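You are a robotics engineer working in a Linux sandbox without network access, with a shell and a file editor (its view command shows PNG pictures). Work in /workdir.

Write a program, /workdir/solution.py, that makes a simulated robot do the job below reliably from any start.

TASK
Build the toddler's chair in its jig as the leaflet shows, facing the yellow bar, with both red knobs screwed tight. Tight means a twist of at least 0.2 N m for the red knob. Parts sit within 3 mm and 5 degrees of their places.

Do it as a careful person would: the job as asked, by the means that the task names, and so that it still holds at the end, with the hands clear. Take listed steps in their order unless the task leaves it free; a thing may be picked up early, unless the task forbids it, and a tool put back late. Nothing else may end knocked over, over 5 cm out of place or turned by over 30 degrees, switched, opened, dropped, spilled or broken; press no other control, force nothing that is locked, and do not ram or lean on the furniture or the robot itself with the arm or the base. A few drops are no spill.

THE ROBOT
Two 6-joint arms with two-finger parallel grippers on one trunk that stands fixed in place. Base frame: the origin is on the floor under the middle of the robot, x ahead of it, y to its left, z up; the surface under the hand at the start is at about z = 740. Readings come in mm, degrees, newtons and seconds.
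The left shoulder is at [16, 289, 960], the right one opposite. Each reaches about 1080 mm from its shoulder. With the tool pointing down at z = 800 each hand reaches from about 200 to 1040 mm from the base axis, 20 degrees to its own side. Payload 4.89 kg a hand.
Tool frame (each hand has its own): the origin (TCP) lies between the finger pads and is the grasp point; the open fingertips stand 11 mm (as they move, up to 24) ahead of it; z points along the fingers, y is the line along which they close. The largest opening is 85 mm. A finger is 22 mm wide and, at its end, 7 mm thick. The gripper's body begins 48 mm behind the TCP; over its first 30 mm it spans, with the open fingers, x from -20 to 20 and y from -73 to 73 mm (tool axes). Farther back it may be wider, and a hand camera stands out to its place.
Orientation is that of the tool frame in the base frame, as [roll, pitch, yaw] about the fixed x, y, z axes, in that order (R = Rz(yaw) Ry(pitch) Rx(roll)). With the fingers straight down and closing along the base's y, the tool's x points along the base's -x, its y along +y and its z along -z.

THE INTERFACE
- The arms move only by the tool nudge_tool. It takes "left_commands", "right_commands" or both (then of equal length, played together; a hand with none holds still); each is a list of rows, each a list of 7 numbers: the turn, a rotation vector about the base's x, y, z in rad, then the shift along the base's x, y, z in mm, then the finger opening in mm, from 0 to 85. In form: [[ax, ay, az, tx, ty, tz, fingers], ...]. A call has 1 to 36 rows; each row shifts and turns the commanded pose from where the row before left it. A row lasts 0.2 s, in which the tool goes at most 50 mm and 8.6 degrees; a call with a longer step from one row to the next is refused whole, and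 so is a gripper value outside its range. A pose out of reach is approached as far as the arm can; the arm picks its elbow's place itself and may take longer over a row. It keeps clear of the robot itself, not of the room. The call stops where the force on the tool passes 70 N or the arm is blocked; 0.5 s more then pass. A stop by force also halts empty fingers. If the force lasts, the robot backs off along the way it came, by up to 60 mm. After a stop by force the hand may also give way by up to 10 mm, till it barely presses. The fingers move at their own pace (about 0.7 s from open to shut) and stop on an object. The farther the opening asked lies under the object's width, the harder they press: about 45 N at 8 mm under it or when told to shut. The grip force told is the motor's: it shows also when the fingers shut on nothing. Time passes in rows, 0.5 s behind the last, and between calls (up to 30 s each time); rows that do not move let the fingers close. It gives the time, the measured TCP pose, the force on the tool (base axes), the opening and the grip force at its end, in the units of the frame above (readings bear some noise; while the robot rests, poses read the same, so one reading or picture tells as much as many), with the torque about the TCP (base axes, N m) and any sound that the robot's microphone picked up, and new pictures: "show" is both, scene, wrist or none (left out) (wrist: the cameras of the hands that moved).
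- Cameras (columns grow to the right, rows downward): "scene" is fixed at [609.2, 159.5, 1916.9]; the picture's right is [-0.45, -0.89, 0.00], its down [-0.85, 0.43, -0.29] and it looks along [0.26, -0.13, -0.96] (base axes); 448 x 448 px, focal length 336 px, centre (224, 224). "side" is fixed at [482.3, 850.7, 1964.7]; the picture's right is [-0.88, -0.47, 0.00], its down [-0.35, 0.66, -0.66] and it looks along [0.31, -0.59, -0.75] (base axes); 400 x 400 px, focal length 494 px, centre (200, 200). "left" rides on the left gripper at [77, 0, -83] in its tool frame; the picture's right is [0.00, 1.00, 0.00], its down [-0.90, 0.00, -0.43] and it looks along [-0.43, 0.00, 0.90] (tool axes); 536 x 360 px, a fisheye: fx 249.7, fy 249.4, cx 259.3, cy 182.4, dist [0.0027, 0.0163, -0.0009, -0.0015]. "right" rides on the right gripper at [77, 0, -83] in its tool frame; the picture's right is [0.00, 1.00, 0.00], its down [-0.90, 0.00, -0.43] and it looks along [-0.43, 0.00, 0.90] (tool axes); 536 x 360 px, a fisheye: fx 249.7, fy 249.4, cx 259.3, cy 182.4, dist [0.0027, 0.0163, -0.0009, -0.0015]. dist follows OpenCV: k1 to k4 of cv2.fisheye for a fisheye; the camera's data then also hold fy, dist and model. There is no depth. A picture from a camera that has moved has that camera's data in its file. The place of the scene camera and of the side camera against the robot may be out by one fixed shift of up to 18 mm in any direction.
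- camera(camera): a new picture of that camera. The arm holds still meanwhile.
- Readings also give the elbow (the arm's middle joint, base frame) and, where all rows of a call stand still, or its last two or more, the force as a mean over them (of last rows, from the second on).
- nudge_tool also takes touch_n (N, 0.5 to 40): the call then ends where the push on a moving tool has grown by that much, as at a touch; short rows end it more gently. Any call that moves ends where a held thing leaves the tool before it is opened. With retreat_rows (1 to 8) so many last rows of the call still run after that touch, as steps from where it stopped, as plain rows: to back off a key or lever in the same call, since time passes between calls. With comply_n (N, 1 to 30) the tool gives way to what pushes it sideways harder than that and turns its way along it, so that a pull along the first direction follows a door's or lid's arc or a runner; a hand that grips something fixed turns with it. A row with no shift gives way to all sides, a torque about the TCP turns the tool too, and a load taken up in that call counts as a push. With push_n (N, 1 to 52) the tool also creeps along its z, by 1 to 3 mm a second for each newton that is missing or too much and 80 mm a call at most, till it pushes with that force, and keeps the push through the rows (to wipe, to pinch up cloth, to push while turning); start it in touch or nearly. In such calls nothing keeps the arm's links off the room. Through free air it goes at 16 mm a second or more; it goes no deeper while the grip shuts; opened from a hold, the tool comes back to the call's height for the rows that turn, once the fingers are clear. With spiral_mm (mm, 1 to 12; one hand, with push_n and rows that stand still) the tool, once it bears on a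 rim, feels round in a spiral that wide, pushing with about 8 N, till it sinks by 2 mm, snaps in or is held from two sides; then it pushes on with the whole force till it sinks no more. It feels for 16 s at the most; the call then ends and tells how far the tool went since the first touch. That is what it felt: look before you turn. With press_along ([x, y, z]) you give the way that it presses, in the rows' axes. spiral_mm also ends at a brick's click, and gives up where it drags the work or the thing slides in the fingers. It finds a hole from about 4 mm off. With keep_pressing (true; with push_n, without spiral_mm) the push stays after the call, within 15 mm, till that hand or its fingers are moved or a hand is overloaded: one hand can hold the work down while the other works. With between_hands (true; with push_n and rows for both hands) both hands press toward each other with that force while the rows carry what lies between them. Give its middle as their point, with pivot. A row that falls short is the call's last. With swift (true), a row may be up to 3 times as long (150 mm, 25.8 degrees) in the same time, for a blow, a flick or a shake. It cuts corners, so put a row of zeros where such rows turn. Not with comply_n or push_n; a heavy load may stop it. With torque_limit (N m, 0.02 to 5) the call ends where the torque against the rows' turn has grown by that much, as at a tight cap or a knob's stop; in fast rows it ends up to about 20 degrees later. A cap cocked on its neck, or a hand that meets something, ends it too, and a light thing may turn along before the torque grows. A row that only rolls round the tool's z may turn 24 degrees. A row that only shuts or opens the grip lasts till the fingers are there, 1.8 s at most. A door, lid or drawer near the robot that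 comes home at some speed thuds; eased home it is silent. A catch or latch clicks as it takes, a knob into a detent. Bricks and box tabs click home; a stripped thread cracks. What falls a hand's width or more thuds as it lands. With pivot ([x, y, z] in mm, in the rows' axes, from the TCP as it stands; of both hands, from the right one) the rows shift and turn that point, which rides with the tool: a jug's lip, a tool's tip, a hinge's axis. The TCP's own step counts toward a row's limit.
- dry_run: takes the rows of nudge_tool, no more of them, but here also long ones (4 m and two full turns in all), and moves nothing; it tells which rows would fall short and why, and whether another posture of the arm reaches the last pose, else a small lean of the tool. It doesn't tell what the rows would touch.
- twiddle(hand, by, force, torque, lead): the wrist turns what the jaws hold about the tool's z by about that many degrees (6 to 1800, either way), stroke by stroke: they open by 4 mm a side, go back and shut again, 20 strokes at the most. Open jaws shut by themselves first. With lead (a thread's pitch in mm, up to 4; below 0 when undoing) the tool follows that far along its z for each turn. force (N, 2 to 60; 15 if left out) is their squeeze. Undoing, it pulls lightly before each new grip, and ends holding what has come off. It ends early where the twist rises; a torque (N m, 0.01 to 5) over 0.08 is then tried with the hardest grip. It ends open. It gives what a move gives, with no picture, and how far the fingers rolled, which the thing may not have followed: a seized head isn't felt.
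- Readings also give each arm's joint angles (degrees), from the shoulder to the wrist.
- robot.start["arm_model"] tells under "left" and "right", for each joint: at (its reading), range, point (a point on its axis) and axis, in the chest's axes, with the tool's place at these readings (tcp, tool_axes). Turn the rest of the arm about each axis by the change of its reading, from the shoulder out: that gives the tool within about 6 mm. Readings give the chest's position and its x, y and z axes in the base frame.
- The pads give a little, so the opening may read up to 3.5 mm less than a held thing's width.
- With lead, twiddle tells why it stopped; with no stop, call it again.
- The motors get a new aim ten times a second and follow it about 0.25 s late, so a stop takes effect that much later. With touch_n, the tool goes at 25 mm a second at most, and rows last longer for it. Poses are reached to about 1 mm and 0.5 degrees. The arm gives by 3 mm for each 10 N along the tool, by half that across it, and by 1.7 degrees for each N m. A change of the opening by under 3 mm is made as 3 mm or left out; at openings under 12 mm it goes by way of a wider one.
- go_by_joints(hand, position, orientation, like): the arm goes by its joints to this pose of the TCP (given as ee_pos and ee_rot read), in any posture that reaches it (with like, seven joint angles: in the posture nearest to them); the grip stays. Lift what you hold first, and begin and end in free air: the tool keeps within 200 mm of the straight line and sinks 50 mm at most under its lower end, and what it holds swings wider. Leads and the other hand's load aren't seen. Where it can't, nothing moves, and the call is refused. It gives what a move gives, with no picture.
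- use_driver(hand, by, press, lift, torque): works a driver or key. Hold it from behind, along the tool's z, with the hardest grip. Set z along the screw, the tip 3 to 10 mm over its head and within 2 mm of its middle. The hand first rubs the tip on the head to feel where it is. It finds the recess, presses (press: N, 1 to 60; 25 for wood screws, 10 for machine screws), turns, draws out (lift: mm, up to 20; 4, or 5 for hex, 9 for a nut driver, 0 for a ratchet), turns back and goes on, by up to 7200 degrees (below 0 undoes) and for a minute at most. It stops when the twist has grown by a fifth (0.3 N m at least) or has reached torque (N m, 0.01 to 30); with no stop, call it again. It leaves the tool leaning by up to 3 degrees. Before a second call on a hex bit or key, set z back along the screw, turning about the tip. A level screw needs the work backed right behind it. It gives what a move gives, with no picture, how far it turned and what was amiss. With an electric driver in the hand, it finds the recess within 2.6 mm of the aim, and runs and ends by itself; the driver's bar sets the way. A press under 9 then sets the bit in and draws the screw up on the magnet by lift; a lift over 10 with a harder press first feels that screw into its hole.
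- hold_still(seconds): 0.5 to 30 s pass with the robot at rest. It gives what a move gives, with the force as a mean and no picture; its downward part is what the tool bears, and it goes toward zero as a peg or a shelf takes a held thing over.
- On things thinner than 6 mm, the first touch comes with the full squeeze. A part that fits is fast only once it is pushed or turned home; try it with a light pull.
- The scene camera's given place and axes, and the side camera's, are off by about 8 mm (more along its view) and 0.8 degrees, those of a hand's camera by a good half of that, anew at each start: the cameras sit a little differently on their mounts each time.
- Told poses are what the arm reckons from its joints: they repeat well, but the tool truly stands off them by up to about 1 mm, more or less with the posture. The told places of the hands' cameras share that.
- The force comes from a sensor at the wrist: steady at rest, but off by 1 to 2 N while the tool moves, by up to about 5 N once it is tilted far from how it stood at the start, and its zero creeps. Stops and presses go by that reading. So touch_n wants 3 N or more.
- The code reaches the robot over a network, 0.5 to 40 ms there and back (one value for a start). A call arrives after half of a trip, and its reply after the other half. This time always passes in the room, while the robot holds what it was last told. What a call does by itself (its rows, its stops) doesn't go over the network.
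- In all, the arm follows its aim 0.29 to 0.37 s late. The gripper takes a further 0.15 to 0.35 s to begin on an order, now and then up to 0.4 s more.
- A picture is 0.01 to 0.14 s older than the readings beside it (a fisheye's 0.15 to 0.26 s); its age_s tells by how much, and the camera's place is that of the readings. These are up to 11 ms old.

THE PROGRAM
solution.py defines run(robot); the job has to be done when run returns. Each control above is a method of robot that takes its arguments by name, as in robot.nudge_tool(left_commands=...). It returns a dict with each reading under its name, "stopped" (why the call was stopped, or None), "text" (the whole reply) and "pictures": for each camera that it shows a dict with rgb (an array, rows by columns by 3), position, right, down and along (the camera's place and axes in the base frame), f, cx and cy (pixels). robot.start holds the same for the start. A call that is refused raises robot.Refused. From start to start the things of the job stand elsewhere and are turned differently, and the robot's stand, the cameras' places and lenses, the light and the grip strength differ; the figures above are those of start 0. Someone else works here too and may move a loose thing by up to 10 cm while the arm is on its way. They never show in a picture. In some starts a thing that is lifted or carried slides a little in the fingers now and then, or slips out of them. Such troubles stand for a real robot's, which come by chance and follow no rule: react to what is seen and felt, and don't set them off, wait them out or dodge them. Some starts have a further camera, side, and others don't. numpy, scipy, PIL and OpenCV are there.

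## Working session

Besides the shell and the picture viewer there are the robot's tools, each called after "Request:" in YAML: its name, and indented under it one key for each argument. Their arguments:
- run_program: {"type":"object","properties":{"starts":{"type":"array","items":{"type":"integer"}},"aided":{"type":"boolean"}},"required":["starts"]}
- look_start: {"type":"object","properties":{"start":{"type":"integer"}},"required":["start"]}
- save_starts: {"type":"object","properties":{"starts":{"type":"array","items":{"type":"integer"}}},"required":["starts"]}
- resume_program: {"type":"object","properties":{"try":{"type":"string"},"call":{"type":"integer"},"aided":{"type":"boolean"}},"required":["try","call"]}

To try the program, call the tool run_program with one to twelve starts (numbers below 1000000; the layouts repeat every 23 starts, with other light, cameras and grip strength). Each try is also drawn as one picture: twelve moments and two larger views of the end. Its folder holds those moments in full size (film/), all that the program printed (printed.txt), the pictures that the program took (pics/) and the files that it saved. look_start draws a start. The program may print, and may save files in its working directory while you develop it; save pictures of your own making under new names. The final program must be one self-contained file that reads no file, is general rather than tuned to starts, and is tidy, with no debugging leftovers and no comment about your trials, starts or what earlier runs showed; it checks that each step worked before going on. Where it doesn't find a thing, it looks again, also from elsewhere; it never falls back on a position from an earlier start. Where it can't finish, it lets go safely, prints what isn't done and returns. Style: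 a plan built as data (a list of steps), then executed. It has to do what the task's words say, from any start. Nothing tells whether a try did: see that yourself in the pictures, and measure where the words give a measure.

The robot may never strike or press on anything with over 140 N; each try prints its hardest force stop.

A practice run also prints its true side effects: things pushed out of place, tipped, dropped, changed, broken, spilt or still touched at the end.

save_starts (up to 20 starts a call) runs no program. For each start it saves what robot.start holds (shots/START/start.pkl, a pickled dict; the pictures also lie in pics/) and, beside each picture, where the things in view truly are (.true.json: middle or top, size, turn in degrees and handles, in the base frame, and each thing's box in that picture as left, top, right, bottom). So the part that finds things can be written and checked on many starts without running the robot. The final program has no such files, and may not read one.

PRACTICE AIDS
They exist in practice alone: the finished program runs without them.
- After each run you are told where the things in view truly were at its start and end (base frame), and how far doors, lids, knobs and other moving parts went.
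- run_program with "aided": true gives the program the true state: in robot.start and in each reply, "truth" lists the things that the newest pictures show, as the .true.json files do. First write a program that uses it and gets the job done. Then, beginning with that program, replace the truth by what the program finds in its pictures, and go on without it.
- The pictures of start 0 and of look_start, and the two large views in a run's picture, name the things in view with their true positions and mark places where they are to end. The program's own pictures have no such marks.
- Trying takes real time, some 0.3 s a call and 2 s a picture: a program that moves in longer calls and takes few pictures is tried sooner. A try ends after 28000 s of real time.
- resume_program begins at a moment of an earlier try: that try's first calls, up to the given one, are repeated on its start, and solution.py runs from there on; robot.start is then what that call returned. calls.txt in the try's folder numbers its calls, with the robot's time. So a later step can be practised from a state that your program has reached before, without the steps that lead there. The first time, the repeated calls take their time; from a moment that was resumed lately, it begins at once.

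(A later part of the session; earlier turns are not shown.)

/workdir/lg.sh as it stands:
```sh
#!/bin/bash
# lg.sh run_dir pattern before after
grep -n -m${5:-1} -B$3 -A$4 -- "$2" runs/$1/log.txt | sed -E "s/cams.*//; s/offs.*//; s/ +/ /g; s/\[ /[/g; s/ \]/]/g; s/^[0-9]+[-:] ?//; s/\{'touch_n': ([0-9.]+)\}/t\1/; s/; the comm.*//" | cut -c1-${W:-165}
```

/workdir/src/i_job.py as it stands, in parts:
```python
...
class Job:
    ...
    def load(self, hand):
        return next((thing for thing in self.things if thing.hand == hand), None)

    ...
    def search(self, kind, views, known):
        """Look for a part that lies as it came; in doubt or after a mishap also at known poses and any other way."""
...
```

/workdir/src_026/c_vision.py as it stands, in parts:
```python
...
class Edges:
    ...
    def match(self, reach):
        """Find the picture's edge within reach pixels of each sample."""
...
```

```bash
cd /workdir && ./lg.sh 030_start48 "MISHAP the cross does" 75 0 | grep -v look0 | cut -c1-150
```

```text
sight cross 0.99 [-0. -0.5 0.] true [624.0, 128.0, 748.0] tilt 0 err [-1. -1. 0.] lean 0
#272 714s l 21 t7 [622.3 126. 827.2] rpy[-179.5 0.1 -93.6] dev [-0.4 -0.8 0.2] [0.03 -0.12 0.06] F [0.1, 0.1, 0.6] T [0.01, 0.01, 0.03] g 40.4 
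sight cross 0.99 [0.3 0.6 0.] true [624.0, 128.0, 748.0] tilt 0 err [-1. -1. 0.] lean 0
#274 717s l 3 [622.4 126. 807.1] rpy[-179.5 0.1 -93.6] dev [-0.7 -1.4 0.1] [0.03 -0.12 0.06] F [0.3, 0.3, 0.5] T [-0.03, 0.03, -0.01] g 40.4 
#275 720s l 11 t7 [623.4 127.2 767.7] rpy[-180. 0.4 -94.1] dev [0. -0.2 0.7] [0.36 0.36 -0.43] F [0.9, 1.0, 1.3] T [-0.12, 0.14, -0.01] g 40.4 
#276 721s l 1 [623.5 127.1 767.8] rpy[-179.9 0.4 -94.1] dev [0.1 -0.3 0.8] [0.35 0.26 -0.43] F [0.9, 0.6, 1.9] T [-0.06, 0.11, -0.01] g 24.4 
#277 723s l 7 [623.8 127.4 817.7] rpy[-180. 0.3 -94.1] dev [0.4 -0. 0.7] [0.26 0.36 -0.43] F [0.8, 0.4, -0.8] T [-0.1, 0.11, -0.03] g 24.4 
#278 726s l 7 [628.2 99. 892.] rpy[-179.7 0. -90.2] dev [-0.6 -0.1 -0.7] [-0. -0.3 -0.1] F [0.3, 0.8, -0.6] T [-0.16, 0.02, -0.01] g 24.1 
#279 728s l 9 [728.5 99.2 953.] rpy[-179.7 0. -89.7] dev [-0.3 0.1 0.3] [0. -0.3 0.4] F [0.0, 0.4, -0.8] T [-0.12, 0.01, -0.01] g 24.1 
#280 730s l 8 [799.1 99. 892.3] rpy[179.7 0.1 -90.2] dev [0.3 -0.1 -0.4] [0.1 0.3 -0.1] F [0.2, 0.0, 0.6] T [-0.07, 0.01, 0.0] g 24.1 
#281 732s l 5 [799.3 99.1 852.6] rpy[-179.9 -0.2 -90.2] dev [0.5 -0. -0.1] [-0.2 -0.1 -0.1] F [0.5, 0.1, 0.7] T [-0.05, 0.09, 0.0] g 24.1 
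#282 740s r 27 [731.4 -16.5 887.2] rpy[179.9 -59.7 60.1] dev [0. 1.1 -0.3] [-0.29 0.11 0.01] F [1.8, -0.1, -6.1] T [0.65, -0.26, 0.22] g 85.2 
watching
gauge cross 0.75 vs home [93.6 -0. 25.1] rpy[0.1 2.4 -0.4] hold [-93.8 0.4 31.2] rpy[-179.9 -2.2 -179.7]
#285 745s l 10 [799.7 4.3 854.3] rpy[-179.9 2. -89.7] dev [-0. 0. 0.7] [-0.2 0.1 0.1] F [0.5, 0.4, 0.7] T [-0.08, 0.08, 0.0] g 24.1 
gauge cross 0.68 vs home [-1.2 1.2 26.] rpy[0. 2.5 0.9] hold [-92.5 1.5 35.5] rpy[-179.9 -4.4 179.5]
#288 749s l 4 [799.9 3.9 854.5] rpy[-179.7 4.8 -90.6] dev [0.5 -0.3 0.2] [0.34 -0.2 -0.05] F [0.4, 0.3, -0.3] T [-0.08, 0.05, -0.03] g 24.1 
gauge cross 0.67 vs home [0.2 -0.8 30.4] rpy[-0.4 -0.4 -0.2] hold [-93. 1.7 35.5] rpy[179.9 -4.3 179.8]
#291 754s l 3 [799. 3.9 854.5] rpy[179.6 4.5 -90.1] dev [-0.7 -0.1 -0.3] [0.15 0.3 0.33] F [0.7, 0.8, -0.1] T [-0.17, 0.1, -0.01] g 24.1 
#292 755s l 3 [800.5 4.2 845.9] rpy[-179.9 4.1 -90.7] dev [0.8 0.2 0.1] [-0.25 -0.19 -0.31] F [0.0, 0.3, 0.9] T [-0.1, -0.03, 0.02] g 24.1 
#293 758s l 23 t5 [800.1 3.3 837.] rpy[-180. 4.1 -90.7] dev [0.4 -0.7 13.7] [-0.25 -0.09 -0.3] F [0.4, 0.9, 1.4] T [-0.15, 0.1, 0.02] g 24.1 stopped i
#294 766s l 36 [800.4 4.7 837.] rpy[-180. 4.5 -90.4] dev [0.7 0.7 1.5] [0.15 -0.1 0.] F [-1.1, 0.2, 5.1] T [-0.22, -0.08, -0.05] g 24.1 
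#295 768s l 13 t7 [800.3 4.7 837.] rpy[179.9 4.6 -90.3] dev [0.6 0.7 13.7] [0.25 0. 0.11] F [0.2, 0.2, 1.8] T [-0.12, -0.02, -0.01] g 24.1 stopped in 
#296 776s l 36 [800.2 3.5 836.9] rpy[-180. 4.3 -90.3] dev [0.5 -0.5 1.4] [-0.05 -0.09 0.1] F [-0.4, -0.6, 5.1] T [-0.07, -0.02, 0.01] g 24.1 
gauge cross 0.61 vs home [0.3 0.1 12.7] rpy[-0.3 0.1 0.3] hold [-92.7 1.6 34.7] rpy[179.9 -4.3 179.6]
insert False
gauge cross 0.62 vs home [0.4 -0.1 12.2] rpy[-0.3 0.1 0.2] hold [-93.1 1.6 35.] rpy[180. -4.1 179.5]
#301 783s l 3 [800.4 3.5 837.5] rpy[179.8 4.5 -90.3] dev [0.5 0.5 -1.] [0.07 -0.1 0.22] F [0.0, 0.0, 0.2] T [-0.05, -0.01, 0.01] g 24.1 
#302 785s l 15 t5 [800.5 3. 837.2] rpy[179.9 4.5 -90.3] dev [0.6 -0. 14.2] [0.07 -0.2 0.22] F [-0.3, 0.4, 1.0] T [-0.07, -0.02, 0.01] g 24.1 stopped i
#303 792s l 36 [800.2 3.1 837.2] rpy[179.3 4.2 -90.9] dev [0.3 0.1 1.5] [-0.23 0.4 -0.34] F [-0.3, 0.1, 4.7] T [-0.09, -0.1, -0.05] g 24.1 
#304 794s l 13 t7 [800.9 2.8 837.3] rpy[179.2 4.2 -90.9] dev [1. -0.2 14.3] [-0.23 0.5 -0.33] F [-1.0, 0.5, 2.8] T [-0.16, 0.01, 0.0] g 24.1 stopped i
#305 802s l 36 [800.3 3.3 837.2] rpy[-180. 4.7 -90.5] dev [0.4 0.3 1.4] [0.27 -0.3 0.01] F [-1.1, -0.9, 4.7] T [-0.07, -0.03, -0.02] g 24.1 
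gauge cross 0.60 vs home [0. -0.4 13.3] rpy[0. -0.5 0.] hold [-93.5 1.6 35.6] rpy[-179.9 -4.1 179.6]
insert False
gauge cross 0.68 vs home [-0.3 -0.4 13.2] rpy[0. -0.6 0.] hold [-93.4 1.6 35.5] rpy[-179.9 -4. 179.6]
#310 809s l 3 [799.8 4.1 838.9] rpy[-180. 4.6 -90.5] dev [-0. 0.2 -0.8] [0.49 0.03 0.03] F [0.4, 0.6, -0.4] T [-0.12, 0.06, 0.01] g 24.1 
#311 811s l 4 [799.8 4.2 855.3] rpy[-180. 3.8 -90.5] dev [-0. 0.3 0.4] [-0.31 0.04 0.02] F [-0.1, 0.2, -0.3] T [-0.08, -0.03, -0.02] g 24.1 
#312 815s r 8 [561.4 -16.7 927.4] rpy[179.8 -59.7 60.2] dev [0. -0.1 0.1] [-0. 0. 0.] F [2.3, -0.5, -6.1] T [0.71, -0.22, 0.3] g 85.2 
#313 821s r 27 [650. 101.2 1000.4] rpy[104.6 45.4 133.2] dev [0. 0.1 0.4] [0.07 -0.26 0.] F [1.3, -0.8, -8.3] T [0.67, -0.95, 0.12] g 85.2 
#314 827s r 27 [650. 101.2 852.] rpy[-105. 0.1 -90.3] dev [0.5 0.1 0.] [0.1 -0. -0.3] F [0.3, -0.4, -7.2] T [0.05, -1.0, -0.08] g 85.2 
watching
gauge cross 0.77 vs home [-0.6 -0.4 29.4] rpy[-0. 0.7 -0.2] hold [-92.4 1.5 35.9] rpy[179.9 -4.6 179.8]
#317 832s l 3 [799.8 4. 853.5] rpy[-179.9 4.6 -90.1] dev [0.1 -0.4 -0.9] [0.06 -0.13 0.2] F [1.1, 0.0, -0.4] T [-0.06, 0.16, 0.0] g 24.1 
#318 833s l 3 [800.1 4. 846.6] rpy[-179.9 4.4 -90.6] dev [0.4 -0.4 1.2] [-0.14 -0.13 -0.3] F [0.9, -0.1, 0.3] T [-0.04, 0.13, 0.0] g 24.1 
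#319 836s l 24 t5 [799.5 4.2 837.1] rpy[180. 4.2 -90.6] dev [-0.2 -0.2 14.2] [-0.34 -0.03 -0.3] F [0.3, 0.2, 1.1] T [-0.09, 0.01, -0.01] g 24.1 stoppe
#320 844s l 36 [800.8 4.9 837.1] rpy[-180. 4.7 -90.2] dev [1.1 0.5 1.5] [0.16 -0.03 0.1] F [-0.7, -0.9, 5.1] T [-0.1, -0.01, -0.05] g 24.1 
#321 846s l 13 t7 [800.7 4.9 837.1] rpy[180. 4.4 -90.2] dev [1. 0.5 14.2] [-0.14 -0.03 0.1] F [0.6, 0.3, 1.8] T [-0.15, 0.09, -0.02] g 24.1 stopped in
#322 854s l 36 [800.4 4.6 837.2] rpy[-179.9 4.9 -90.2] dev [0.7 0.2 1.6] [0.36 -0.13 0.1] F [-0.1, 0.2, 4.0] T [-0.13, 0.02, 0.04] g 24.1 
gauge cross 0.71 vs home [1. -1.1 13.] rpy[-0.3 0. 0.1] hold [-92.3 1.4 35.7] rpy[179.7 -4.6 179.7]
insert False
gauge cross 0.74 vs home [0.8 -1.1 13.] rpy[-0.6 0. 0.1] hold [-92.1 1.2 35.6] rpy[179.5 -4.6 179.7]
#327 861s l 3 [800.3 4.4 838.2] rpy[179.4 5.3 -90.2] dev [0.9 0.7 -0.7] [0.38 0.13 0.16] F [0.7, 0.8, -0.1] T [-0.17, 0.1, -0.02] g 24.1 
#328 863s l 16 t5 [799.8 2.9 837.3] rpy[179.4 5.3 -90.2] dev [0.4 -0.8 14.7] [0.38 0.13 0.16] F [0.6, 0.3, 0.8] T [-0.09, 0.08, -0.01] g 24.1 stopped 
#329 870s l 36 [799.7 4.6 837.4] rpy[179.8 4.8 -90.3] dev [0.3 0.9 1.6] [-0.12 -0.26 0.02] F [-0.2, -1.1, 4.5] T [-0.17, 0.04, 0.0] g 24.1 
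#330 872s l 14 t7 [799.8 4.5 837.5] rpy[179.7 4.9 -90.3] dev [0.4 0.8 14.9] [-0.02 -0.17 0.03] F [-0.9, 0.1, 2.2] T [-0.2, -0.06, -0.02] g 24.1 stoppe
#331 880s l 36 [799.9 4.1 837.5] rpy[179.5 5. -90.3] dev [0.5 0.4 1.5] [0.08 0.03 0.05] F [-0.5, -0.4, 4.5] T [-0.12, -0.05, -0.03] g 24.1 
gauge cross 0.77 vs home [0.4 -0.3 13.4] rpy[-0.1 -0.1 -0.1] hold [-92.3 1.1 36.9] rpy[179.4 -5.1 179.9]
insert False
gauge cross 0.75 vs home [0.2 -0.4 13.3] rpy[-0.2 -0.1 -0.1] hold [-92.3 0.9 36.7] rpy[179.3 -5. 179.9]
#336 887s l 3 [800.5 5.1 838.4] rpy[179.3 5.1 -90.3] dev [0.8 1.1 -1.3] [0.16 0. -0.06] F [0.6, 0.5, -0.4] T [-0.12, 0.08, 0.0] g 24.1 
#337 889s l 4 [799.7 3.6 854.5] rpy[179.4 5.1 -90.3] dev [-0. -0.4 0.2] [0.16 -0.1 -0.07] F [0.4, 0.5, -0.8] T [-0.11, 0.06, 0.0] g 24.1 
MISHAP the cross does not go in
```

```bash
cd /workdir && cat > t/sl.py <<'E'
import re,glob,pickle,sys,numpy as np
N={'leg':'turned chair leg','side':'bored side stretcher','cross':'notched cross stretcher','seat':'bored chair seat','post':'square back post','spindle':'round back spindle','rail':'thick top rail','knob':'red knob'}
for d in sorted(sum([glob.glob(f'runs/{r}_start*') for r in sys.argv[1:]],[])):
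    try: L=open(d+'/log.txt').read().split('\n')
    except: continue
    for i,l in enumerate(L):
        if l.startswith('MISHAP') and ('slip' in l or 'heard' in l):
            j=max(k for k in range(i) if L[k].startswith('  take'))
            kind=L[j].split()[1]
            mv=[m for k in range(j,i) for m in [re.match(r'\s+#(\d+) (\d+)s (\w) (\d+) .*?\[(.*?)\] rpy.* g ([\d.]+)',L[k])] if m and m[3]==L[j].split()[2][0]]
            g=[k for k in range(1,len(mv)) if mv[k][4]=='1' and float(mv[k][6])<float(mv[k-1][6])-5]
            if not g: print(d,'?'); continue
            g=g[-1]; P=lambda m:np.array(m[5].split(),float).round().astype(int).tolist()
            drop=[x for x in L[j:i] if x.startswith('DROP')]
            after=[x for x in L[i:i+140] if x.startswith('  search '+kind) or x.startswith('  INSPECTED '+kind)]
            t=re.search(r'true (\[.*?\]) tilt (\d+)',after[0]) if after else None
            print(d[5:],kind,'grip',P(mv[g]),'last',P(mv[-1]),'+%ds'%(int(mv[-1][2])-int(mv[g][2])),len(mv)-g-1,('DROP'+re.search(r'\[.*?\]',drop[0])[0]) if drop else '','->',t and (t[1],t[2]))
E
./py t/sl.py 020 021 026 030 | cut -c1-170
```

```text
021_start11 knob grip [900, 104, 1106] last [745, 10, 1111] +14s 4  -> None
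021_start11 cross grip [798, 131, 822] last [799, 131, 857] +2s 1  -> None
021_start13 spindle grip [914, -260, 862] last [844, -259, 952] +4s 2  -> None
021_start13 post grip [900, -184, 909] last [830, -184, 998] +4s 2  -> None
021_start13 post grip [626, -183, 768] last [626, -183, 768] +0s 0  -> None
021_start15 post grip [908, -232, 898] last [825, 97, 1099] +9s 3  -> None
021_start15 post grip [908, -232, 898] last [825, 97, 1099] +9s 3  -> None
021_start17 side grip [759, -430, 767] last [759, -430, 816] +2s 1  -> None
021_start19 rail grip [648, -56, 769] last [648, -56, 769] +0s 0  -> None
021_start20 rail grip [969, 188, 766] last [970, 187, 814] +2s 1  -> None
026_start32 seat grip [689, 333, 826] last [689, 332, 876] +2s 1  -> ('[710.0, 313.0, 770.0]', '0')
026_start32 seat grip [606, 282, 826] last [606, 282, 877] +2s 1  -> ('[668.0, 326.0, 764.0]', '9')
026_start32 seat grip [712, 409, 828] last [712, 410, 919] +4s 2  -> ('[688.0, 364.0, 767.0]', '10')
026_start32 seat grip [645, 290, 836] last [645, 289, 886] +2s 1  -> None
026_start34 leg grip [838, -235, 869] last [838, -235, 919] +2s 1  -> ('[815.0, -130.0, 774.0]', '74')
026_start34 post grip [912, -168, 898] last [912, -167, 947] +2s 1  -> ('[747.0, -224.0, 751.0]', '90')
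026_start35 side grip [1048, -136, 769] last [1048, -137, 815] +2s 1  -> ('[1036.0, -166.0, 748.0]', '0')
026_start36 rail grip [1002, 43, 779] last [1002, 43, 822] +2s 1  -> ('[1036.0, 120.0, 752.0]', '90')
026_start36 post grip [912, -118, 897] last [842, -118, 1117] +6s 2  -> ('[779.0, 62.0, 907.0]', '90')
026_start36 post grip [912, -118, 897] last [842, -118, 1117] +6s 2  -> ('[779.0, 62.0, 907.0]', '90')
026_start37 seat grip [692, 282, 827] last [621, 282, 977] +5s 2  -> ('[661.0, 142.0, 785.0]', '19')
026_start37 rail grip [663, -323, 766] last [664, -323, 816] +2s 1  -> ('[665.0, -297.0, 757.0]', '0')
026_start37 rail grip [663, -317, 766] last [664, -317, 816] +2s 1  -> ('[664.0, -299.0, 757.0]', '0')
030_start46 cross grip [628, 25, 766] last [628, 25, 766] +0s 0  -> ('[628.0, 24.0, 748.0]', '0')
030_start48 cross grip [1043, 383, 770] last [626, 126, 881] +9s 2  -> ('[624.0, 128.0, 748.0]', '0')
030_start48 leg grip [841, -67, 869] last [840, -67, 918] +2s 1  -> ('[830.0, -46.0, 822.0]', '23')
030_start49 rail grip [951, 305, 769] last [951, 305, 819] +2s 1  -> ('[949.0, 316.0, 757.0]', '0')
030_start56 cross grip [610, 97, 766] last [630, 1, 893] +5s 2  -> None
```

```bash
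cd /workdir && sed -n 1,105p src/b_parts.py
```

```text
# ---------------------------------------------------------------------------
# The kit. Each part has z up and its origin in the middle of its underside.
# The jig's x points from the yellow bar to the chair's back.
# ---------------------------------------------------------------------------

TABLE_Z = 740.0
LEG_SPOTS = [(70, 85), (70, -85), (-70, 85), (-70, -85)]
BACK_X, POST_Y, SPINDLE_Y = 101.0, (96.0, -96.0), (48.0, 0.0, -48.0)
SEAT_X = 10.0
RACK_SOCKETS = ([("leg", shift(-36, y, 8)) for y in (130, 64, -2, -68)]
                + [("post", shift(36, y, 7)) for y in (130, 64)]
                + [("spindle", shift(36, y, 7)) for y in (-7, -69, -131)])


def bore(diameter, z, at=(0, 0)):
    return rod(diameter, z, at, HOLE)


SHAPES = {
    "leaflet": Shape([Solid(turn("y", 30) @ shift(1.5, 0, 153), (1.5, 215, 153), WHITE),
                      Solid(turn("y", 30) @ shift(1.3, 0, 153), (1.5, 200, 138), UNKNOWN, edges=False),
                      box((2, 150), 426, (0, 1), WHITE, False)]),
    "jig": Shape([box(200, 236, (0, 26), GREY), box((-116, -100), 120, (0, 28), YELLOW)],
                 [bore(29, (6, 26), at) for at in LEG_SPOTS]),
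    "rack": Shape([box((-60, 59), (-160, 156), (0, 22), WHITE), box((-118, -60), (-160, -108), (0, 22), WHITE)]),
    "stand": Shape([box(174, (44, 58), (0, 22), WHITE), box(174, (-58, -44), (0, 22), WHITE),
                    box(60, 88, (0, 3), METAL, False)]),
    "leg": Shape([rod(28, (0, 50)), rod(22, (50, 133.5)), rod(15, (133.5, 149.5))]),
    "side": Shape([box(180, 36, (0, 8)), box((12.5, 90), 36, (8, 16)), box((-90, -12.5), 36, (8, 16))],
                  [bore(23, (0, 16), (x, 0)) for x in (-70, 70)]),
    "cross": Shape([box(226, 24, (8, 16)), box(133, 24, (0, 8)), box((103.5, 113), 24, (0, 8)),
                    box((-113, -103.5), 24, (0, 8))]),
    "seat": Shape([box(220, 232, (0, 16))],
                  [bore(15.5, (0, 16), (x - SEAT_X, y)) for x, y in LEG_SPOTS]
                  + [bore(10.4, (0, 16), (BACK_X - SEAT_X, y)) for y in SPINDLE_Y]
                  + [Solid(shift(BACK_X - SEAT_X, y, 8), (7.4, 7.4, 8), HOLE) for y in POST_Y]),
    "post": Shape([box(11, 11, (0, 2.5), edges=False), box(14, 14, (2.5, 15)), box(22, 22, (15, 165)),
                   rod(13, (165, 197)), rod(5.5, (197, 211), material=METAL)]),
    "spindle": Shape([rod(6, (0, 180), edges=False), rod(10, (2.5, 177.5)), rod(15.4, (15, 165)),
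                      rod(17, (40, 140), edges="sides"), rod(17.8, (65, 115), edges="sides")]),
    "rail": Shape([box(232, 24, (0, 34))],
                  [bore(14, (0, 34), (x, 0)) for x in POST_Y] + [bore(11, (0, 15), (x, 0)) for x in SPINDLE_Y]),
    "knob": Shape([rod(19, (0, 3), material=RED), rod(27, (3, 18), material=RED),
                   rod(21, (18, 21.5), material=RED), rod(15, (21.5, 25), material=RED)], [bore(14, (0, 3))]),
}
KIT = {"seat": 1, "leg": 4, "post": 2, "spindle": 3, "side": 2, "cross": 1, "rail": 1, "knob": 2}
PEGS, BARS = ("leg", "post", "spindle"), ("side", "cross", "rail")
SYMMETRY = {"leg": 24, "side": 2, "cross": 2, "seat": 1, "spindle": 24, "post": 4, "rail": 2, "knob": 24}

# The attitudes in which each part can rest, the usual one first.
TIPS = {kind: [turn("x", angle) for angle in angles] for kind, angles in {
    "leg": (0, 92), "post": (0, 90), "spindle": (0, 90), "side": (0, 180, 90), "cross": (0, 180, 90),
    "rail": (0, 90, 180), "seat": (0,), "knob": (0, 180, 139, 90)}.items()}


def materials_of(kind):
    material = SHAPES[kind].solids[0].material
    return (WHITE, WOOD) if material == WHITE else (material,)


@functools.lru_cache(maxsize=None)
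def spins(kind):
    """The turns about its z that leave a part as it is."""
    return np.array([turn("z", 360 * k / SYMMETRY[kind]) for k in range(SYMMETRY[kind])])


def misplacement(kind, pose, goal):
    """Distance and angle by which a part is off a goal, whichever of its like turns it has."""
    middle = frame(SHAPES[kind].body.middle)
    is_round = SYMMETRY[kind] > 4
    angle = lean(inverse(goal) @ pose) if is_round else min(gap_between(pose, goal @ spin)[1] for spin in spins(kind))
    return gap_between(pose @ middle, goal @ middle)[0], angle


def pad_tip(opening):
    """How far the fingertips stand ahead of the TCP."""
    return math.sqrt(57.15 ** 2 - (opening / 2 - 5.3) ** 2) - 32.6


def link(start, end, width, side):
    """A gripper link between two (y, z) points of the tool frame."""
    (y0, z0), (y1, z1) = start, end
    slope = math.degrees(math.atan2(z1 - z0, side * (y1 - y0)))
    pose = shift(0, side * (y0 + y1) / 2, (z0 + z1) / 2) @ turn("x", slope)
    return Solid(pose, (width / 2, math.hypot(y1 - y0, z1 - z0) / 2 + 4, 6.5), ROBOT)


@functools.lru_cache(maxsize=None)
def gripper_shape(opening):
    """The gripper with its camera, in the tool frame."""
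    y, tip = opening / 2, pad_tip(opening)
    heel, openings = tip - 37.5, (0, 25, 40, 85)
    knuckle = np.interp(opening, openings, (56, 61, 62.5, 63)), -np.interp(opening, openings, (67, 74, 78, 90))
    solids = [box(36, 44, (-70, -48), ROBOT), box(40, 86, (-105, -64), ROBOT), rod(76, (-200, -104), material=ROBOT),
              box((-57, -30), 34, (-125, -83), ROBOT),
              Solid(shift(82, 0, -100) @ turn("y", -25), (14, 17, 13), ROBOT),
              Solid(shift(53, 0, -118) @ turn("y", -25), (18, 12, 5), ROBOT)]
    for side in (-1, 1):
        solids += [box(22, (side * y, side * (y + 7)), (heel, tip), ROBOT),
                   box(20, (side * (y + 7), side * (y + 13)), (heel, tip - 6), ROBOT),
                   link((y + 7, heel - 4), (y + 27, heel - 12), 29, side),
                   link((y + 27, heel - 12), knuckle, 29, side), link((y + 7, heel - 7), (13, -85), 40, side)]
    return Shape(solids)
```

```bash
cd /workdir && sed -n 243,252p runs/030_start56/calls.txt | cut -c1-400; ls runs/030_start56/film; ./py - <<'E'
import pickle,glob
for p in sorted(glob.glob('runs/030_start56/look02[45]*.pkl')):
    r=pickle.load(open(p,'rb'))['reply']
    print(p,r['time'],r.get('heard'),[(t['name'][:14],t['centre']) for t in r['truth'] if 'cross' in t['name']])
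E
```

```text
243 606.7 s nudge_tool
244 608.8 s nudge_tool
245 611.5 s nudge_tool
246 613.4 s nudge_tool
247 616.9 s hold_still
248 621.5 s nudge_tool
249 623.4 s nudge_tool
250 625.5 s nudge_tool
251 625.5 s camera
252 629.1 s nudge_tool
00_0s.png
01_39s.png
02_91s.png
03_142s.png
04_185s.png
05_270s.png
06_348s.png
07_502s.png
08_622s.png
09_958s.png
10_1159s.png
11_1297s.png
runs/030_start56/look0240.pkl 600.0 None [('notched cross ', [610.0, 96.0, 748.0])]
runs/030_start56/look0250.pkl 625.5 None [('notched cross ', [473.0, -452.0, 12.0])]
runs/030_start56/look0252.pkl 629.1 None [('notched cross ', [473.0, -452.0, 12.0])]
runs/030_start56/look0254.pkl 631.9 None [('notched cross ', [473.0, -452.0, 12.0])]
runs/030_start56/look0256.pkl 634.5 None [('notched cross ', [473.0, -452.0, 12.0])]
runs/030_start56/look0258.pkl 637.6 None [('notched cross ', [473.0, -452.0, 12.0])]
```

View /workdir/runs/030_start56/film.png

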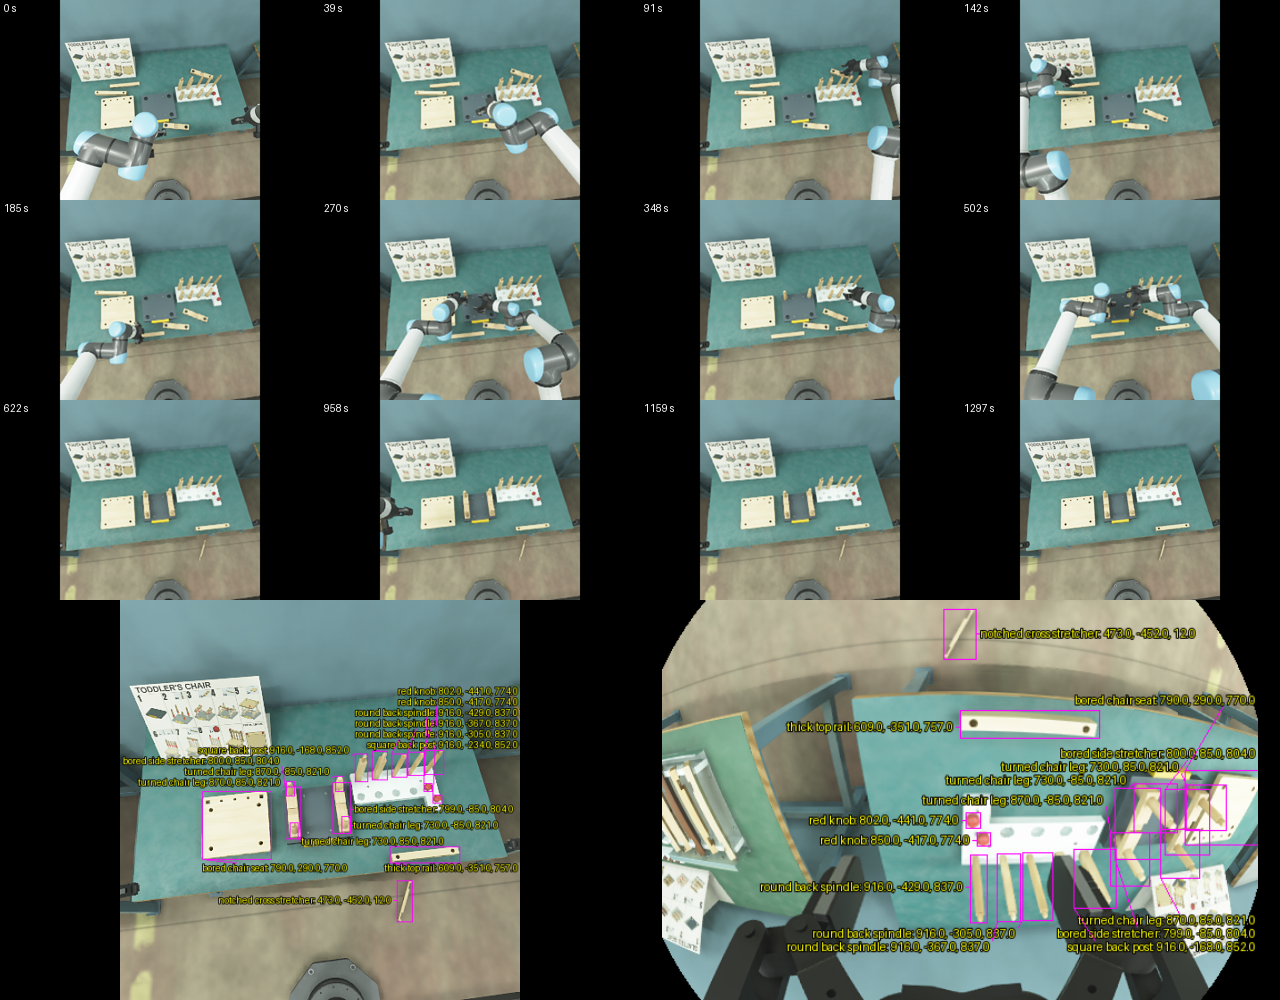

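```bash
cd /workdir && cat src/f_grasp.py; grep -c HANDOVER runs/02[3-9]*/log.txt runs/030*/log.txt | grep -v ":0"; ./py t/sl.py 023 | cut -c1-170
```

```text
# ---------------------------------------------------------------------------
# Grasps: tool poses in the frame of a part
# ---------------------------------------------------------------------------

ROLLS, SKEWS = (turn("z", 0), turn("z", 180)), (-32, -18, 18, 32)


class Grasps:
    """Grasps across one width, each in all turns that the part's symmetry allows.

    rated holds (cost, pose), and where they differ from that pose, where the fingers shut and where they come in.
    Only those that fit are firm enough to put the part in its place. Rough and skewed grasps reach farther, and turn
    the part as the fingers shut; a scoop slides one finger under the part and lifts it before they shut.
    """

    def __init__(self, kind, width, opening, rated, fits=False, style="plain"):
        self.width, self.opening, self.fits, self.style = width, opening, fits, style
        self.poses, self.shuts, self.entries = (np.array([spins(kind) @ row[min(column, len(row) - 1)] for row in rated])
                                                for column in (1, 2, 3))
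        self.costs = np.array([row[0] for row in rated], float)


def by_tips(point, width, tilt, roll):
    """The tool, leaning along x, with the lowest corners of its pads at the height of the point."""
    tips = np.add(point, 11 * abs(math.sin(math.radians(tilt))) * UP)
    return tool_pose(tips, 0, tilt, roll) @ shift(z=-pad_tip(width))


def peg_grasps(kind, width, heights, best_tilt):
    """Near its top: deep in the fingers, or so shallow that the tips clear a table on which the peg lies."""
    rated = []
    for (rank, z), tilt, roll in itertools.product(enumerate(heights), (30, 40, 50, 60, 75, 90), (0, 180)):
        cost, pose = 0.3 * rank + abs(tilt - best_tilt) / 30 + roll / 150, tool_pose((0, 0, z), 0, tilt, roll)
        corner = width / 2 - 2.3 - 11 * math.cos(math.radians(tilt))
        rated += [(cost, pose @ shift(z=-6)), (cost + 1.5, shift(corner) @ pose @ shift(z=-pad_tip(width)))]
    return Grasps(kind, width, round(width) + 14, rated, fits=True)


def lying_grasps(kind, width, floors, places, fits=False, skews=(0,)):
    """From above, across a long part that lies on one of the floors: poses under its middle with x along it."""
    rated = [(abs(x) / 30 + abs(tilt) / 60 + flip / 900 + abs(skew) / 20 + (kind in BARS and floor[2, 2] < 0.5),
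              floor @ shift(x) @ hold, floor @ shift(x) @ turn("z", skew) @ hold)
             for floor, x, skew, flip in itertools.product(floors, places, skews, (0, 180))
             for tilt in ((40, 52) if skew else (0, 15, 30, 45, 55, 64))
             for hold in [by_tips((0, 0, 2.5), width, tilt, flip)]]
    if any(skews):
        return Grasps(kind, width, 80, rated, style="skewed")
    return Grasps(kind, width, round(width) + (16 if kind in BARS else 14), rated, fits)


def bar_grasps(kind, near, far):
    """Across a bar's width or its height, from either face, at places near its middle and far from it."""
    _, width, height = np.ptp(SHAPES[kind].skin, axis=0)
    near, far = (sorted({sign * x for x in places for sign in (-1, 1)}) for places in (near, far))
    families = [rough_grasps(kind, near + far)]
    for across, deep, rolls in ((width, height, (0, 180)), (height, width, (90, 270))):
        floors = [shift(z=height / 2) @ turn("x", roll) @ shift(z=-deep / 2) for roll in rolls]
        families += [lying_grasps(kind, across, floors, near, fits=True), lying_grasps(kind, across, floors, far),
                     lying_grasps(kind, across, floors, near, skews=SKEWS)]
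    return families


def fallen_peg_grasps(kind, width, middle, places):
    floors = [shift(width / 2, 0, middle) @ turn("y", -90) @ roll for roll in ROLLS]
    return [lying_grasps(kind, width, floors, places), lying_grasps(kind, width, floors, places[:3], skews=SKEWS)]


def rough_grasps(kind, places):
    """Grasps that lean sideways over a bar that is too far off for others."""
    _, width, height = np.ptp(SHAPES[kind].skin, axis=0)
    rated, opening = [], round(width) + 18
    for x, tilt, flip, side, leaning, skew in itertools.product(
            places, (0, 20, 40, 55), (0, 180), (-1, 1), (6, 10, 13, 17, 21, 28, 35), (0, 12)):
        pose = turn("z", side * skew) @ turn("x", side * leaning) @ tool_pose((0, 0, 0), 0, tilt, flip)
        corners = apply(pose, [(u, v * (gap / 2 + thick), pad_tip(gap)) for gap, thick in ((width, 0), (opening, 7))
                               for v in (-1, 1) for u in (-11, 11)])
        pads = corners[:4].reshape(2, 2, 3)
        middle, rise = pads[np.arange(2), pads[..., 2].argmin(1)], 1.8 - corners[:, 2].min()
        if middle[:, 2].max() + rise < height - 3.5 and (tilt or not skew):
            rated.append((2 + abs(x) / 80 + tilt / 100 + leaning / 10 + skew / 12,
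                          by_tips((x, 0, middle[:, 2].mean() + rise), width, tilt, flip),
                          shift(x - pads[..., 0].mean(), -middle[:, 1].mean(), rise) @ pose))
    return Grasps(kind, width, opening, rated, style="rough")


def seat_grasps():
    """At any edge, the front first: at its middle, or beside that and slanting."""
    deep, entry = tool_pose((-93, 0, 8), 0, 90.7, 90), tool_pose((-102, 0, 17.5), 0, 64, 90)
    lifted, rated = shift(5, 0, 45) @ about((-113, 0, 0.5), turn("y", -12)) @ entry, []
    for quarters, side, roll in itertools.product(range(4), (0, 1, -1), ROLLS):
        spot = turn("z", 90 * quarters) @ shift(-6 * (quarters % 2), 38 * side)
        slant = about((0, 0, 14), turn("y", -22 * side)) @ roll
        swing = shift(-4.5 * abs(side)) @ about((-110, 0, 0), turn("z", -22 * side))
        rated.append((quarters % 2 + (quarters == 2) + abs(side),
                      spot @ deep @ slant, spot @ lifted @ slant, spot @ swing @ entry @ roll))
    return [Grasps("seat", 16, 40, rated, fits=True, style="scoop"),
            Grasps("seat", 16, 40, [row[:2] for row in rated], fits=True)]


def held_edge(hold):
    """The quarter turn from the seat's front to the edge at which it is held."""
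    return turn("z", 90 * round(math.degrees(math.atan2(hold[1, 2], hold[0, 2])) / 90))


def standing_up(hold):
    """The hold at the rim that a scoop gives for a deep one, and the seat's poses as it tips up on its far edge.

    By its rim alone the seat is too heavy to be carried level; standing, it can be taken deeper.
    """
    edge = held_edge(hold)
    tips = np.array([shift(-20 - angle / 2, 0, angle / 12) @ about((113, 0, 0), turn("y", angle)) for angle in range(15, 73, 3)])
    return edge @ shift(-20) @ inverse(edge) @ hold, edge @ tips @ inverse(edge)


def knob_grasps():
    """Deep ones for a knob that stands upright, which also serve to turn it; shallow ones from all round; any at all."""
    upright = [(abs(tilt - 53) / 15, by_tips((4 + 11 * math.cos(math.radians(tilt)), 0, 2.2), 27, tilt, 0))
               for tilt in (45, 53, 60, 66)]
    others = [(2.5 + abs(tilt - 60) / 60 + roll / 150 - depth / 10,
               tool_pose((0, 0, z), 0, tilt, roll) @ shift(z=depth - pad_tip(27)))
              for tilt, roll, z, depth in itertools.product(range(15, 181, 15), (0, 180), (8.5, 12), (4.5, 7.5))]
    askew = [(4, tool_pose((0, 0, 12), 0, tilt, roll) @ shift(z=3.5 - pad_tip(27)))
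             for tilt, roll in itertools.product(range(15, 180, 15), range(0, 360, 15))]
    return [Grasps("knob", 27, 39, upright, fits=True), Grasps("knob", 27, 39, others, fits=True),
            Grasps("knob", 27, 48, askew, style="skewed")]


@functools.lru_cache(maxsize=None)
def grasps_of(kind):
    return {"seat": seat_grasps, "knob": knob_grasps,
            "side": lambda: bar_grasps(kind, (24, 45), (70,)),
            "cross": lambda: bar_grasps(kind, (0, 30, 55), (102, 111)),
            "rail": lambda: bar_grasps(kind, (0, 22, 45), (70, 100)),
            "leg": lambda: [peg_grasps(kind, 22, (116, 98), 40), *fallen_peg_grasps(kind, 22, 92, (0, 22, -22)),
                            *fallen_peg_grasps(kind, 28, 25, (0, 12, -12))[:1]],
            "post": lambda: [peg_grasps(kind, 22, (146, 128), 50), *fallen_peg_grasps(kind, 22, 90, (0, 28, -28, 56, -56))],
            "spindle": lambda: [peg_grasps(kind, 17.6, (112, 135), 50),
                                *fallen_peg_grasps(kind, 17.6, 90, (0, 28, -28, 55, -55))]}[kind]()
runs/026_start32/log.txt:3
runs/026_start37/log.txt:1
023_start100 rail grip [676, -176, 866] last [676, -176, 866] +0s 0 DROP[ 680.2 -192.4  839.2] -> ('[717.0, -153.0, 773.0]', '0')
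023_start101 leg grip [815, -100, 962] last [815, -100, 962] +0s 0 DROP[818.2 -99.1 841.2] -> ('[820.0, -98.0, 841.0]', '0')
023_start101 leg grip [817, -97, 886] last [866, -84, 891] +22s 5 DROP[869.4 -86.  770.9] -> None
023_start101 leg grip [840, -237, 850] last [840, -237, 900] +2s 1  -> ('[704.0, -151.0, 753.0]', '92')
023_start101 side grip [759, -21, 955] last [759, -21, 955] +0s 0 DROP[783.1 -20.3 929.6] -> ('[712.0, -160.0, 748.0]', '0')
023_start101 post grip [903, -232, 897] last [896, -97, 1060] +11s 3 DROP[900.7 -97.  910. ] -> None
023_start102 side grip [864, -361, 987] last [864, -361, 987] +0s 0 DROP[ 860.6 -367.5  959.8] -> ('[890.0, -370.0, 785.0]', '16')
023_start102 side grip [866, -445, 816] last [866, -446, 826] +1s 1  -> ('[890.0, -364.0, 774.0]', '4')
023_start102 leg grip [736, -392, 913] last [736, -392, 913] +0s 0 DROP[ 776.7 -364.   803.8] -> ('[712.0, -432.0, 753.0]', '92')
023_start103 knob grip [885, -197, 1078] last [885, -197, 1078] +0s 0 DROP[ 893.2 -194.5 1052.5] -> ('[1007.0, -351.0, 753.0]', '86')
023_start104 leg grip [737, 20, 906] last [737, 20, 906] +0s 0 DROP[740.8  22.2 785.1] -> ('[833.0, 3.0, 779.0]', '92')
023_start104 cross grip [936, 469, 767] last [936, 469, 767] +0s 0  -> ('[937.0, 439.0, 748.0]', '0')
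023_start104 spindle grip [884, -14, 1078] last [884, -14, 1078] +0s 0 DROP[885.2  -9.6 961.7] -> ('[878.0, 88.0, 905.0]', '89')
023_start105 cross grip [1001, 441, 769] last [1001, 441, 818] +2s 1  -> ('[954.0, 452.0, 748.0]', '0')
023_start105 post grip [913, -184, 896] last [897, -46, 1044] +27s 7 DROP[899.6 -45.5 892.6] -> None
023_start106 cross grip [648, -400, 797] last [648, -400, 797] +0s 0 DROP[ 702.1 -305.8  768.5] -> ('[705.0, -303.0, 748.0]', '0')
023_start106 post grip [898, -215, 849] last [828, -215, 899] +8s 2 DROP[ 846.2 -215.   797. ] -> ('[798.0, -337.0, 751.0]', '90')
023_start106 post grip [898, -215, 849] last [828, -215, 899] +8s 2 DROP[ 846.2 -215.   797. ] -> ('[798.0, -337.0, 751.0]', '90')
023_start106 side grip [776, -134, 975] last [776, -134, 975] +0s 0 DROP[ 800.  -134.   949.8] -> ('[800.0, -135.0, 804.0]', '0')
023_start107 leg grip [840, -303, 869] last [726, 83, 900] +13s 3 DROP[728.9  84.7 779.8] -> None
023_start108 rail grip [983, 42, 820] last [983, 42, 820] +0s 0 DROP[1057.    72.5  788.1] -> ('[1084.0, 32.0, 752.0]', '90')
023_start108 leg grip [839, -250, 868] last [724, -36, 900] +19s 3 DROP[727.8 -35.  780.6] -> None
023_start108 side grip [640, 40, 936] last [640, 40, 936] +0s 0 DROP[642.7  15.8 910.9] -> ('[634.0, -48.0, 759.0]', '7')
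023_start108 post grip [894, -46, 1099] last [894, -46, 1099] +0s 0 DROP[898.2 -45.  949.8] -> ('[810.0, -146.0, 772.0]', '93')
023_start108 post grip [894, -46, 1099] last [894, -46, 1099] +0s 0 DROP[898.2 -45.  949.8] -> ('[810.0, -146.0, 772.0]', '93')
023_start109 leg grip [861, 150, 903] last [861, 150, 903] +0s 0 DROP[864.3 147.8 782.6] -> ('[1046.0, 153.0, 753.0]', '92')
023_start110 rail grip [632, 73, 843] last [632, 73, 843] +0s 0 DROP[631.8  72.7 808.4] -> ('[635.0, 70.0, 757.0]', '0')
023_start110 cross grip [820, 343, 852] last [820, 343, 852] +0s 0 DROP[821.2 336.8 823.3] -> ('[877.0, 336.0, 786.0]', '0')
023_start110 spindle grip [844, -257, 953] last [844, -257, 953] +0s 0 DROP[ 846.3 -252.7  836.7] -> ('[900.0, 50.0, 971.0]', '0')
023_start111 rail grip [777, 271, 829] last [777, 271, 829] +0s 0 DROP[792.9 154.6 801.8] -> ('[898.0, 152.0, 783.0]', '4')
023_start111 leg grip [818, -169, 915] last [818, -169, 915] +0s 0 DROP[ 822.  -167.   794.3] -> ('[821.0, -199.0, 822.0]', '26')
023_start111 side grip [653, 94, 914] last [653, 94, 914] +0s 0 DROP[662.7  72.1 888.7] -> ('[659.0, -9.0, 767.0]', '13')
023_start111 cross grip [782, 447, 916] last [782, 447, 916] +0s 0 DROP[781.8 447.6 889.8] -> ('[952.0, 447.0, 748.0]', '0')
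```

```bash
cd /workdir && for d in runs/02[0136]_* runs/030_*; do awk -v d=${d:5} '/^  take/{k=$2} /^MISHAP/{ if ($0 !~ /slip|heard|can be had/) print d, k, $0}' $d/log.txt | uniq | head -4; done | cut -c1-110
```

```text
020_start1 post MISHAP stopped in row 9 (right hand): the held thing left the tool; the commanded pose is now 
020_start10 cross MISHAP the cross does not go in
020_start10 spindle MISHAP the spindle does not go in
020_start10 spindle MISHAP the spindle is not where it was
020_start12 rail MISHAP stopped in row 5 (left hand): the held thing left the tool; the commanded pose is now 
020_start12 rail MISHAP stopped in row 7 (right hand): the held thing left the tool; the commanded pose is now
020_start12 knob MISHAP the knob is not where it was
020_start14 spindle MISHAP the spindle does not go in
020_start16 cross MISHAP the fingers missed the cross
020_start16 rail MISHAP there is no free way
020_start22 side MISHAP the side is not where it was
020_start22 spindle MISHAP the spindle does not go in
020_start22 spindle MISHAP the spindle is not where it was
020_start3 cross MISHAP the fingers missed the cross
020_start3 spindle MISHAP the spindle does not go in
020_start3 spindle MISHAP the spindle is not where it was
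020_start6 cross MISHAP the cross is not where it was
021_start11 spindle MISHAP the arm fell short
021_start11 knob MISHAP the chair has come apart
021_start11 knob MISHAP stopped in row 13 (left hand): the force on the tool passed its limit at 101 N (the re
021_start11 knob MISHAP stopped in row 7 (left hand): the force on the tool passed its limit at 91 N (the read
021_start15 seat MISHAP the seat is not where it was
021_start15 spindle MISHAP the arm fell short
021_start15 knob MISHAP the chair has come apart
021_start17 knob MISHAP the knob does not stay over its place
021_start17 knob MISHAP the knob does not lie where it was put
021_start19 seat MISHAP the arm fell short
021_start19 rail MISHAP the rail does not go in
021_start19 post MISHAP the post is not where it was
021_start20 rail MISHAP the fingers met something on their way to the rail
021_start20 knob MISHAP the chair has come apart
021_start4 cross MISHAP the cross does not stay over its place
021_start4 spindle MISHAP the spindle does not stay over its place
021_start4 spindle MISHAP there is no place to put the spindle down
021_start5 post MISHAP the post does not stay over its place
023_start100 side MISHAP the fingers met something on their way
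023_start100 side MISHAP there is no free way
023_start101 leg MISHAP the arm fell short
023_start102 leg MISHAP the leg is not where it was
023_start102 side MISHAP the arm fell short
023_start103 spindle MISHAP the fingers met something on their way
023_start103 knob MISHAP the fingers met something on their way
023_start103 knob MISHAP the knob is not home
023_start103 knob MISHAP the arm fell short
023_start106 post MISHAP the fingers met something on their way
023_start107 seat MISHAP the seat is not where it was
023_start107 seat MISHAP the seat is not seen in the fingers
023_start108 leg MISHAP the arm fell short
023_start108 spindle MISHAP the arm fell short
023_start108 spindle MISHAP the spindle does not go in
023_start108 spindle MISHAP the spindle does not stay over its place
023_start110 rail MISHAP the arm fell short
023_start110 side MISHAP the fingers missed the side
026_start32 seat MISHAP the fingers missed the seat
026_start34 cross MISHAP the cross is not where it was
026_start38 seat MISHAP the seat is not where it was
026_start39 knob MISHAP the knob is not where it was
026_start42 knob MISHAP the knob is not where it was
026_start45 seat MISHAP the seat is not where it was
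030_start46 rail MISHAP there is no free way
030_start48 cross MISHAP the cross does not go in
030_start51 side MISHAP the fingers met something on their way
030_start51 knob MISHAP the knob does not get tight
030_start53 cross MISHAP the fingers missed the cross
```

```bash
cd /workdir && for r in 021_start15 023_start107 026_start38 026_start45 026_start39 026_start42; do echo "== $r"; grep -A75 -m1 -E "MISHAP the (seat|knob) is not where" runs/$r/log.txt | grep -E "search (seat|knob)|INSPECTED|take " | head -3 | cut -c1-190; done
```

```text
== 021_start15
  search seat [739.  266.7 762. ] rpy[ 0.   0.  -2.8]
  take seat left  score 6.1 [739.  266.7 762. ] rpy[ 0.   0.  -2.8] way [-0.9   0.04  0.44] goal [808.9   0.1 889. ] rpy[ 0.  0. -0.]
== 023_start107
  search seat [734.3 269.9 762. ] rpy[0.  0.  8.1] true [734.0, 271.0, 770.0] tilt 0 err [ 0. -1.  0.] lean 0
  INSPECTED seat True [734.6 269.5 778.4] rpy[-180.     0.     8.1] true [734.0, 271.0, 770.0] tilt 0 err [ 1. -2.  0.] lean 179
  take rail right rough  score -0.5 [1058.6  -75.3  740. ] rpy[ 0.   0.  70.5] way [0. 0. 1.] goal [ 632. -112.  740.] rpy[ 0.  0. 90.]
== 026_start38
  search seat [734.8 268.4 762. ] rpy[0.  0.  5.2] true [736.0, 268.0, 770.0] tilt 0 err [-1.  0.  0.] lean 0
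  INSPECTED seat True [734.7 268.  762.4] rpy[0.  0.1 5.3] true [736.0, 268.0, 770.0] tilt 0 err [-1.  0.  0.] lean 0
  take seat right scoop  score 6.0 [734.7 268.  762.4] rpy[0.  0.1 5.3] way [-0.8  -0.41  0.44] goal [808.5  -0.  890. ] rpy[ 0.  0. -0.]
== 026_start45
  take seat left scoop  score 5.8 [790.1 459.9 762. ] rpy[ 0.   0.  -1.3] way [-0.9   0.02  0.44] goal [808.6 150.1 890. ] rpy[0. 0. 0.]
  take spindle right plain  score 6.4 [ 914.9 -279.9  747. ] rpy[0.  0.  0.1] way [-0.75 -0.43  0.5 ] goal [899.6 198.1 881. ] rpy[0. 0. 0.]
== 026_start39
  search knob [ 859.3 -285.9  766.1] rpy[-22.8  -1.   87.3] true [856.0, -286.0, 775.0] tilt 90 err [-2.  0.  3.] lean 22
  INSPECTED knob True [ 857.8 -296.9  776.1] rpy[  90.     0.  -171.4] true [856.0, -286.0, 775.0] tilt 90 err [-0.  1.  1.] lean 90
  take knob right plain  score 5.8 [ 808.1 -381.3  762. ] rpy[0.  0.  0.9] way [-0.83 -0.24  0.5 ] goal [ 900.   147.1 1086. ] rpy[ 0.  0. 15.]
== 026_start42
  take knob right plain  score 5.9 [ 866.3 -278.   762. ] rpy[ 0.  0. -9.] way [-0.75 -0.29  0.6 ] goal [ 900.3   53.9 1086. ] rpy[-0.  0. -0.]
```

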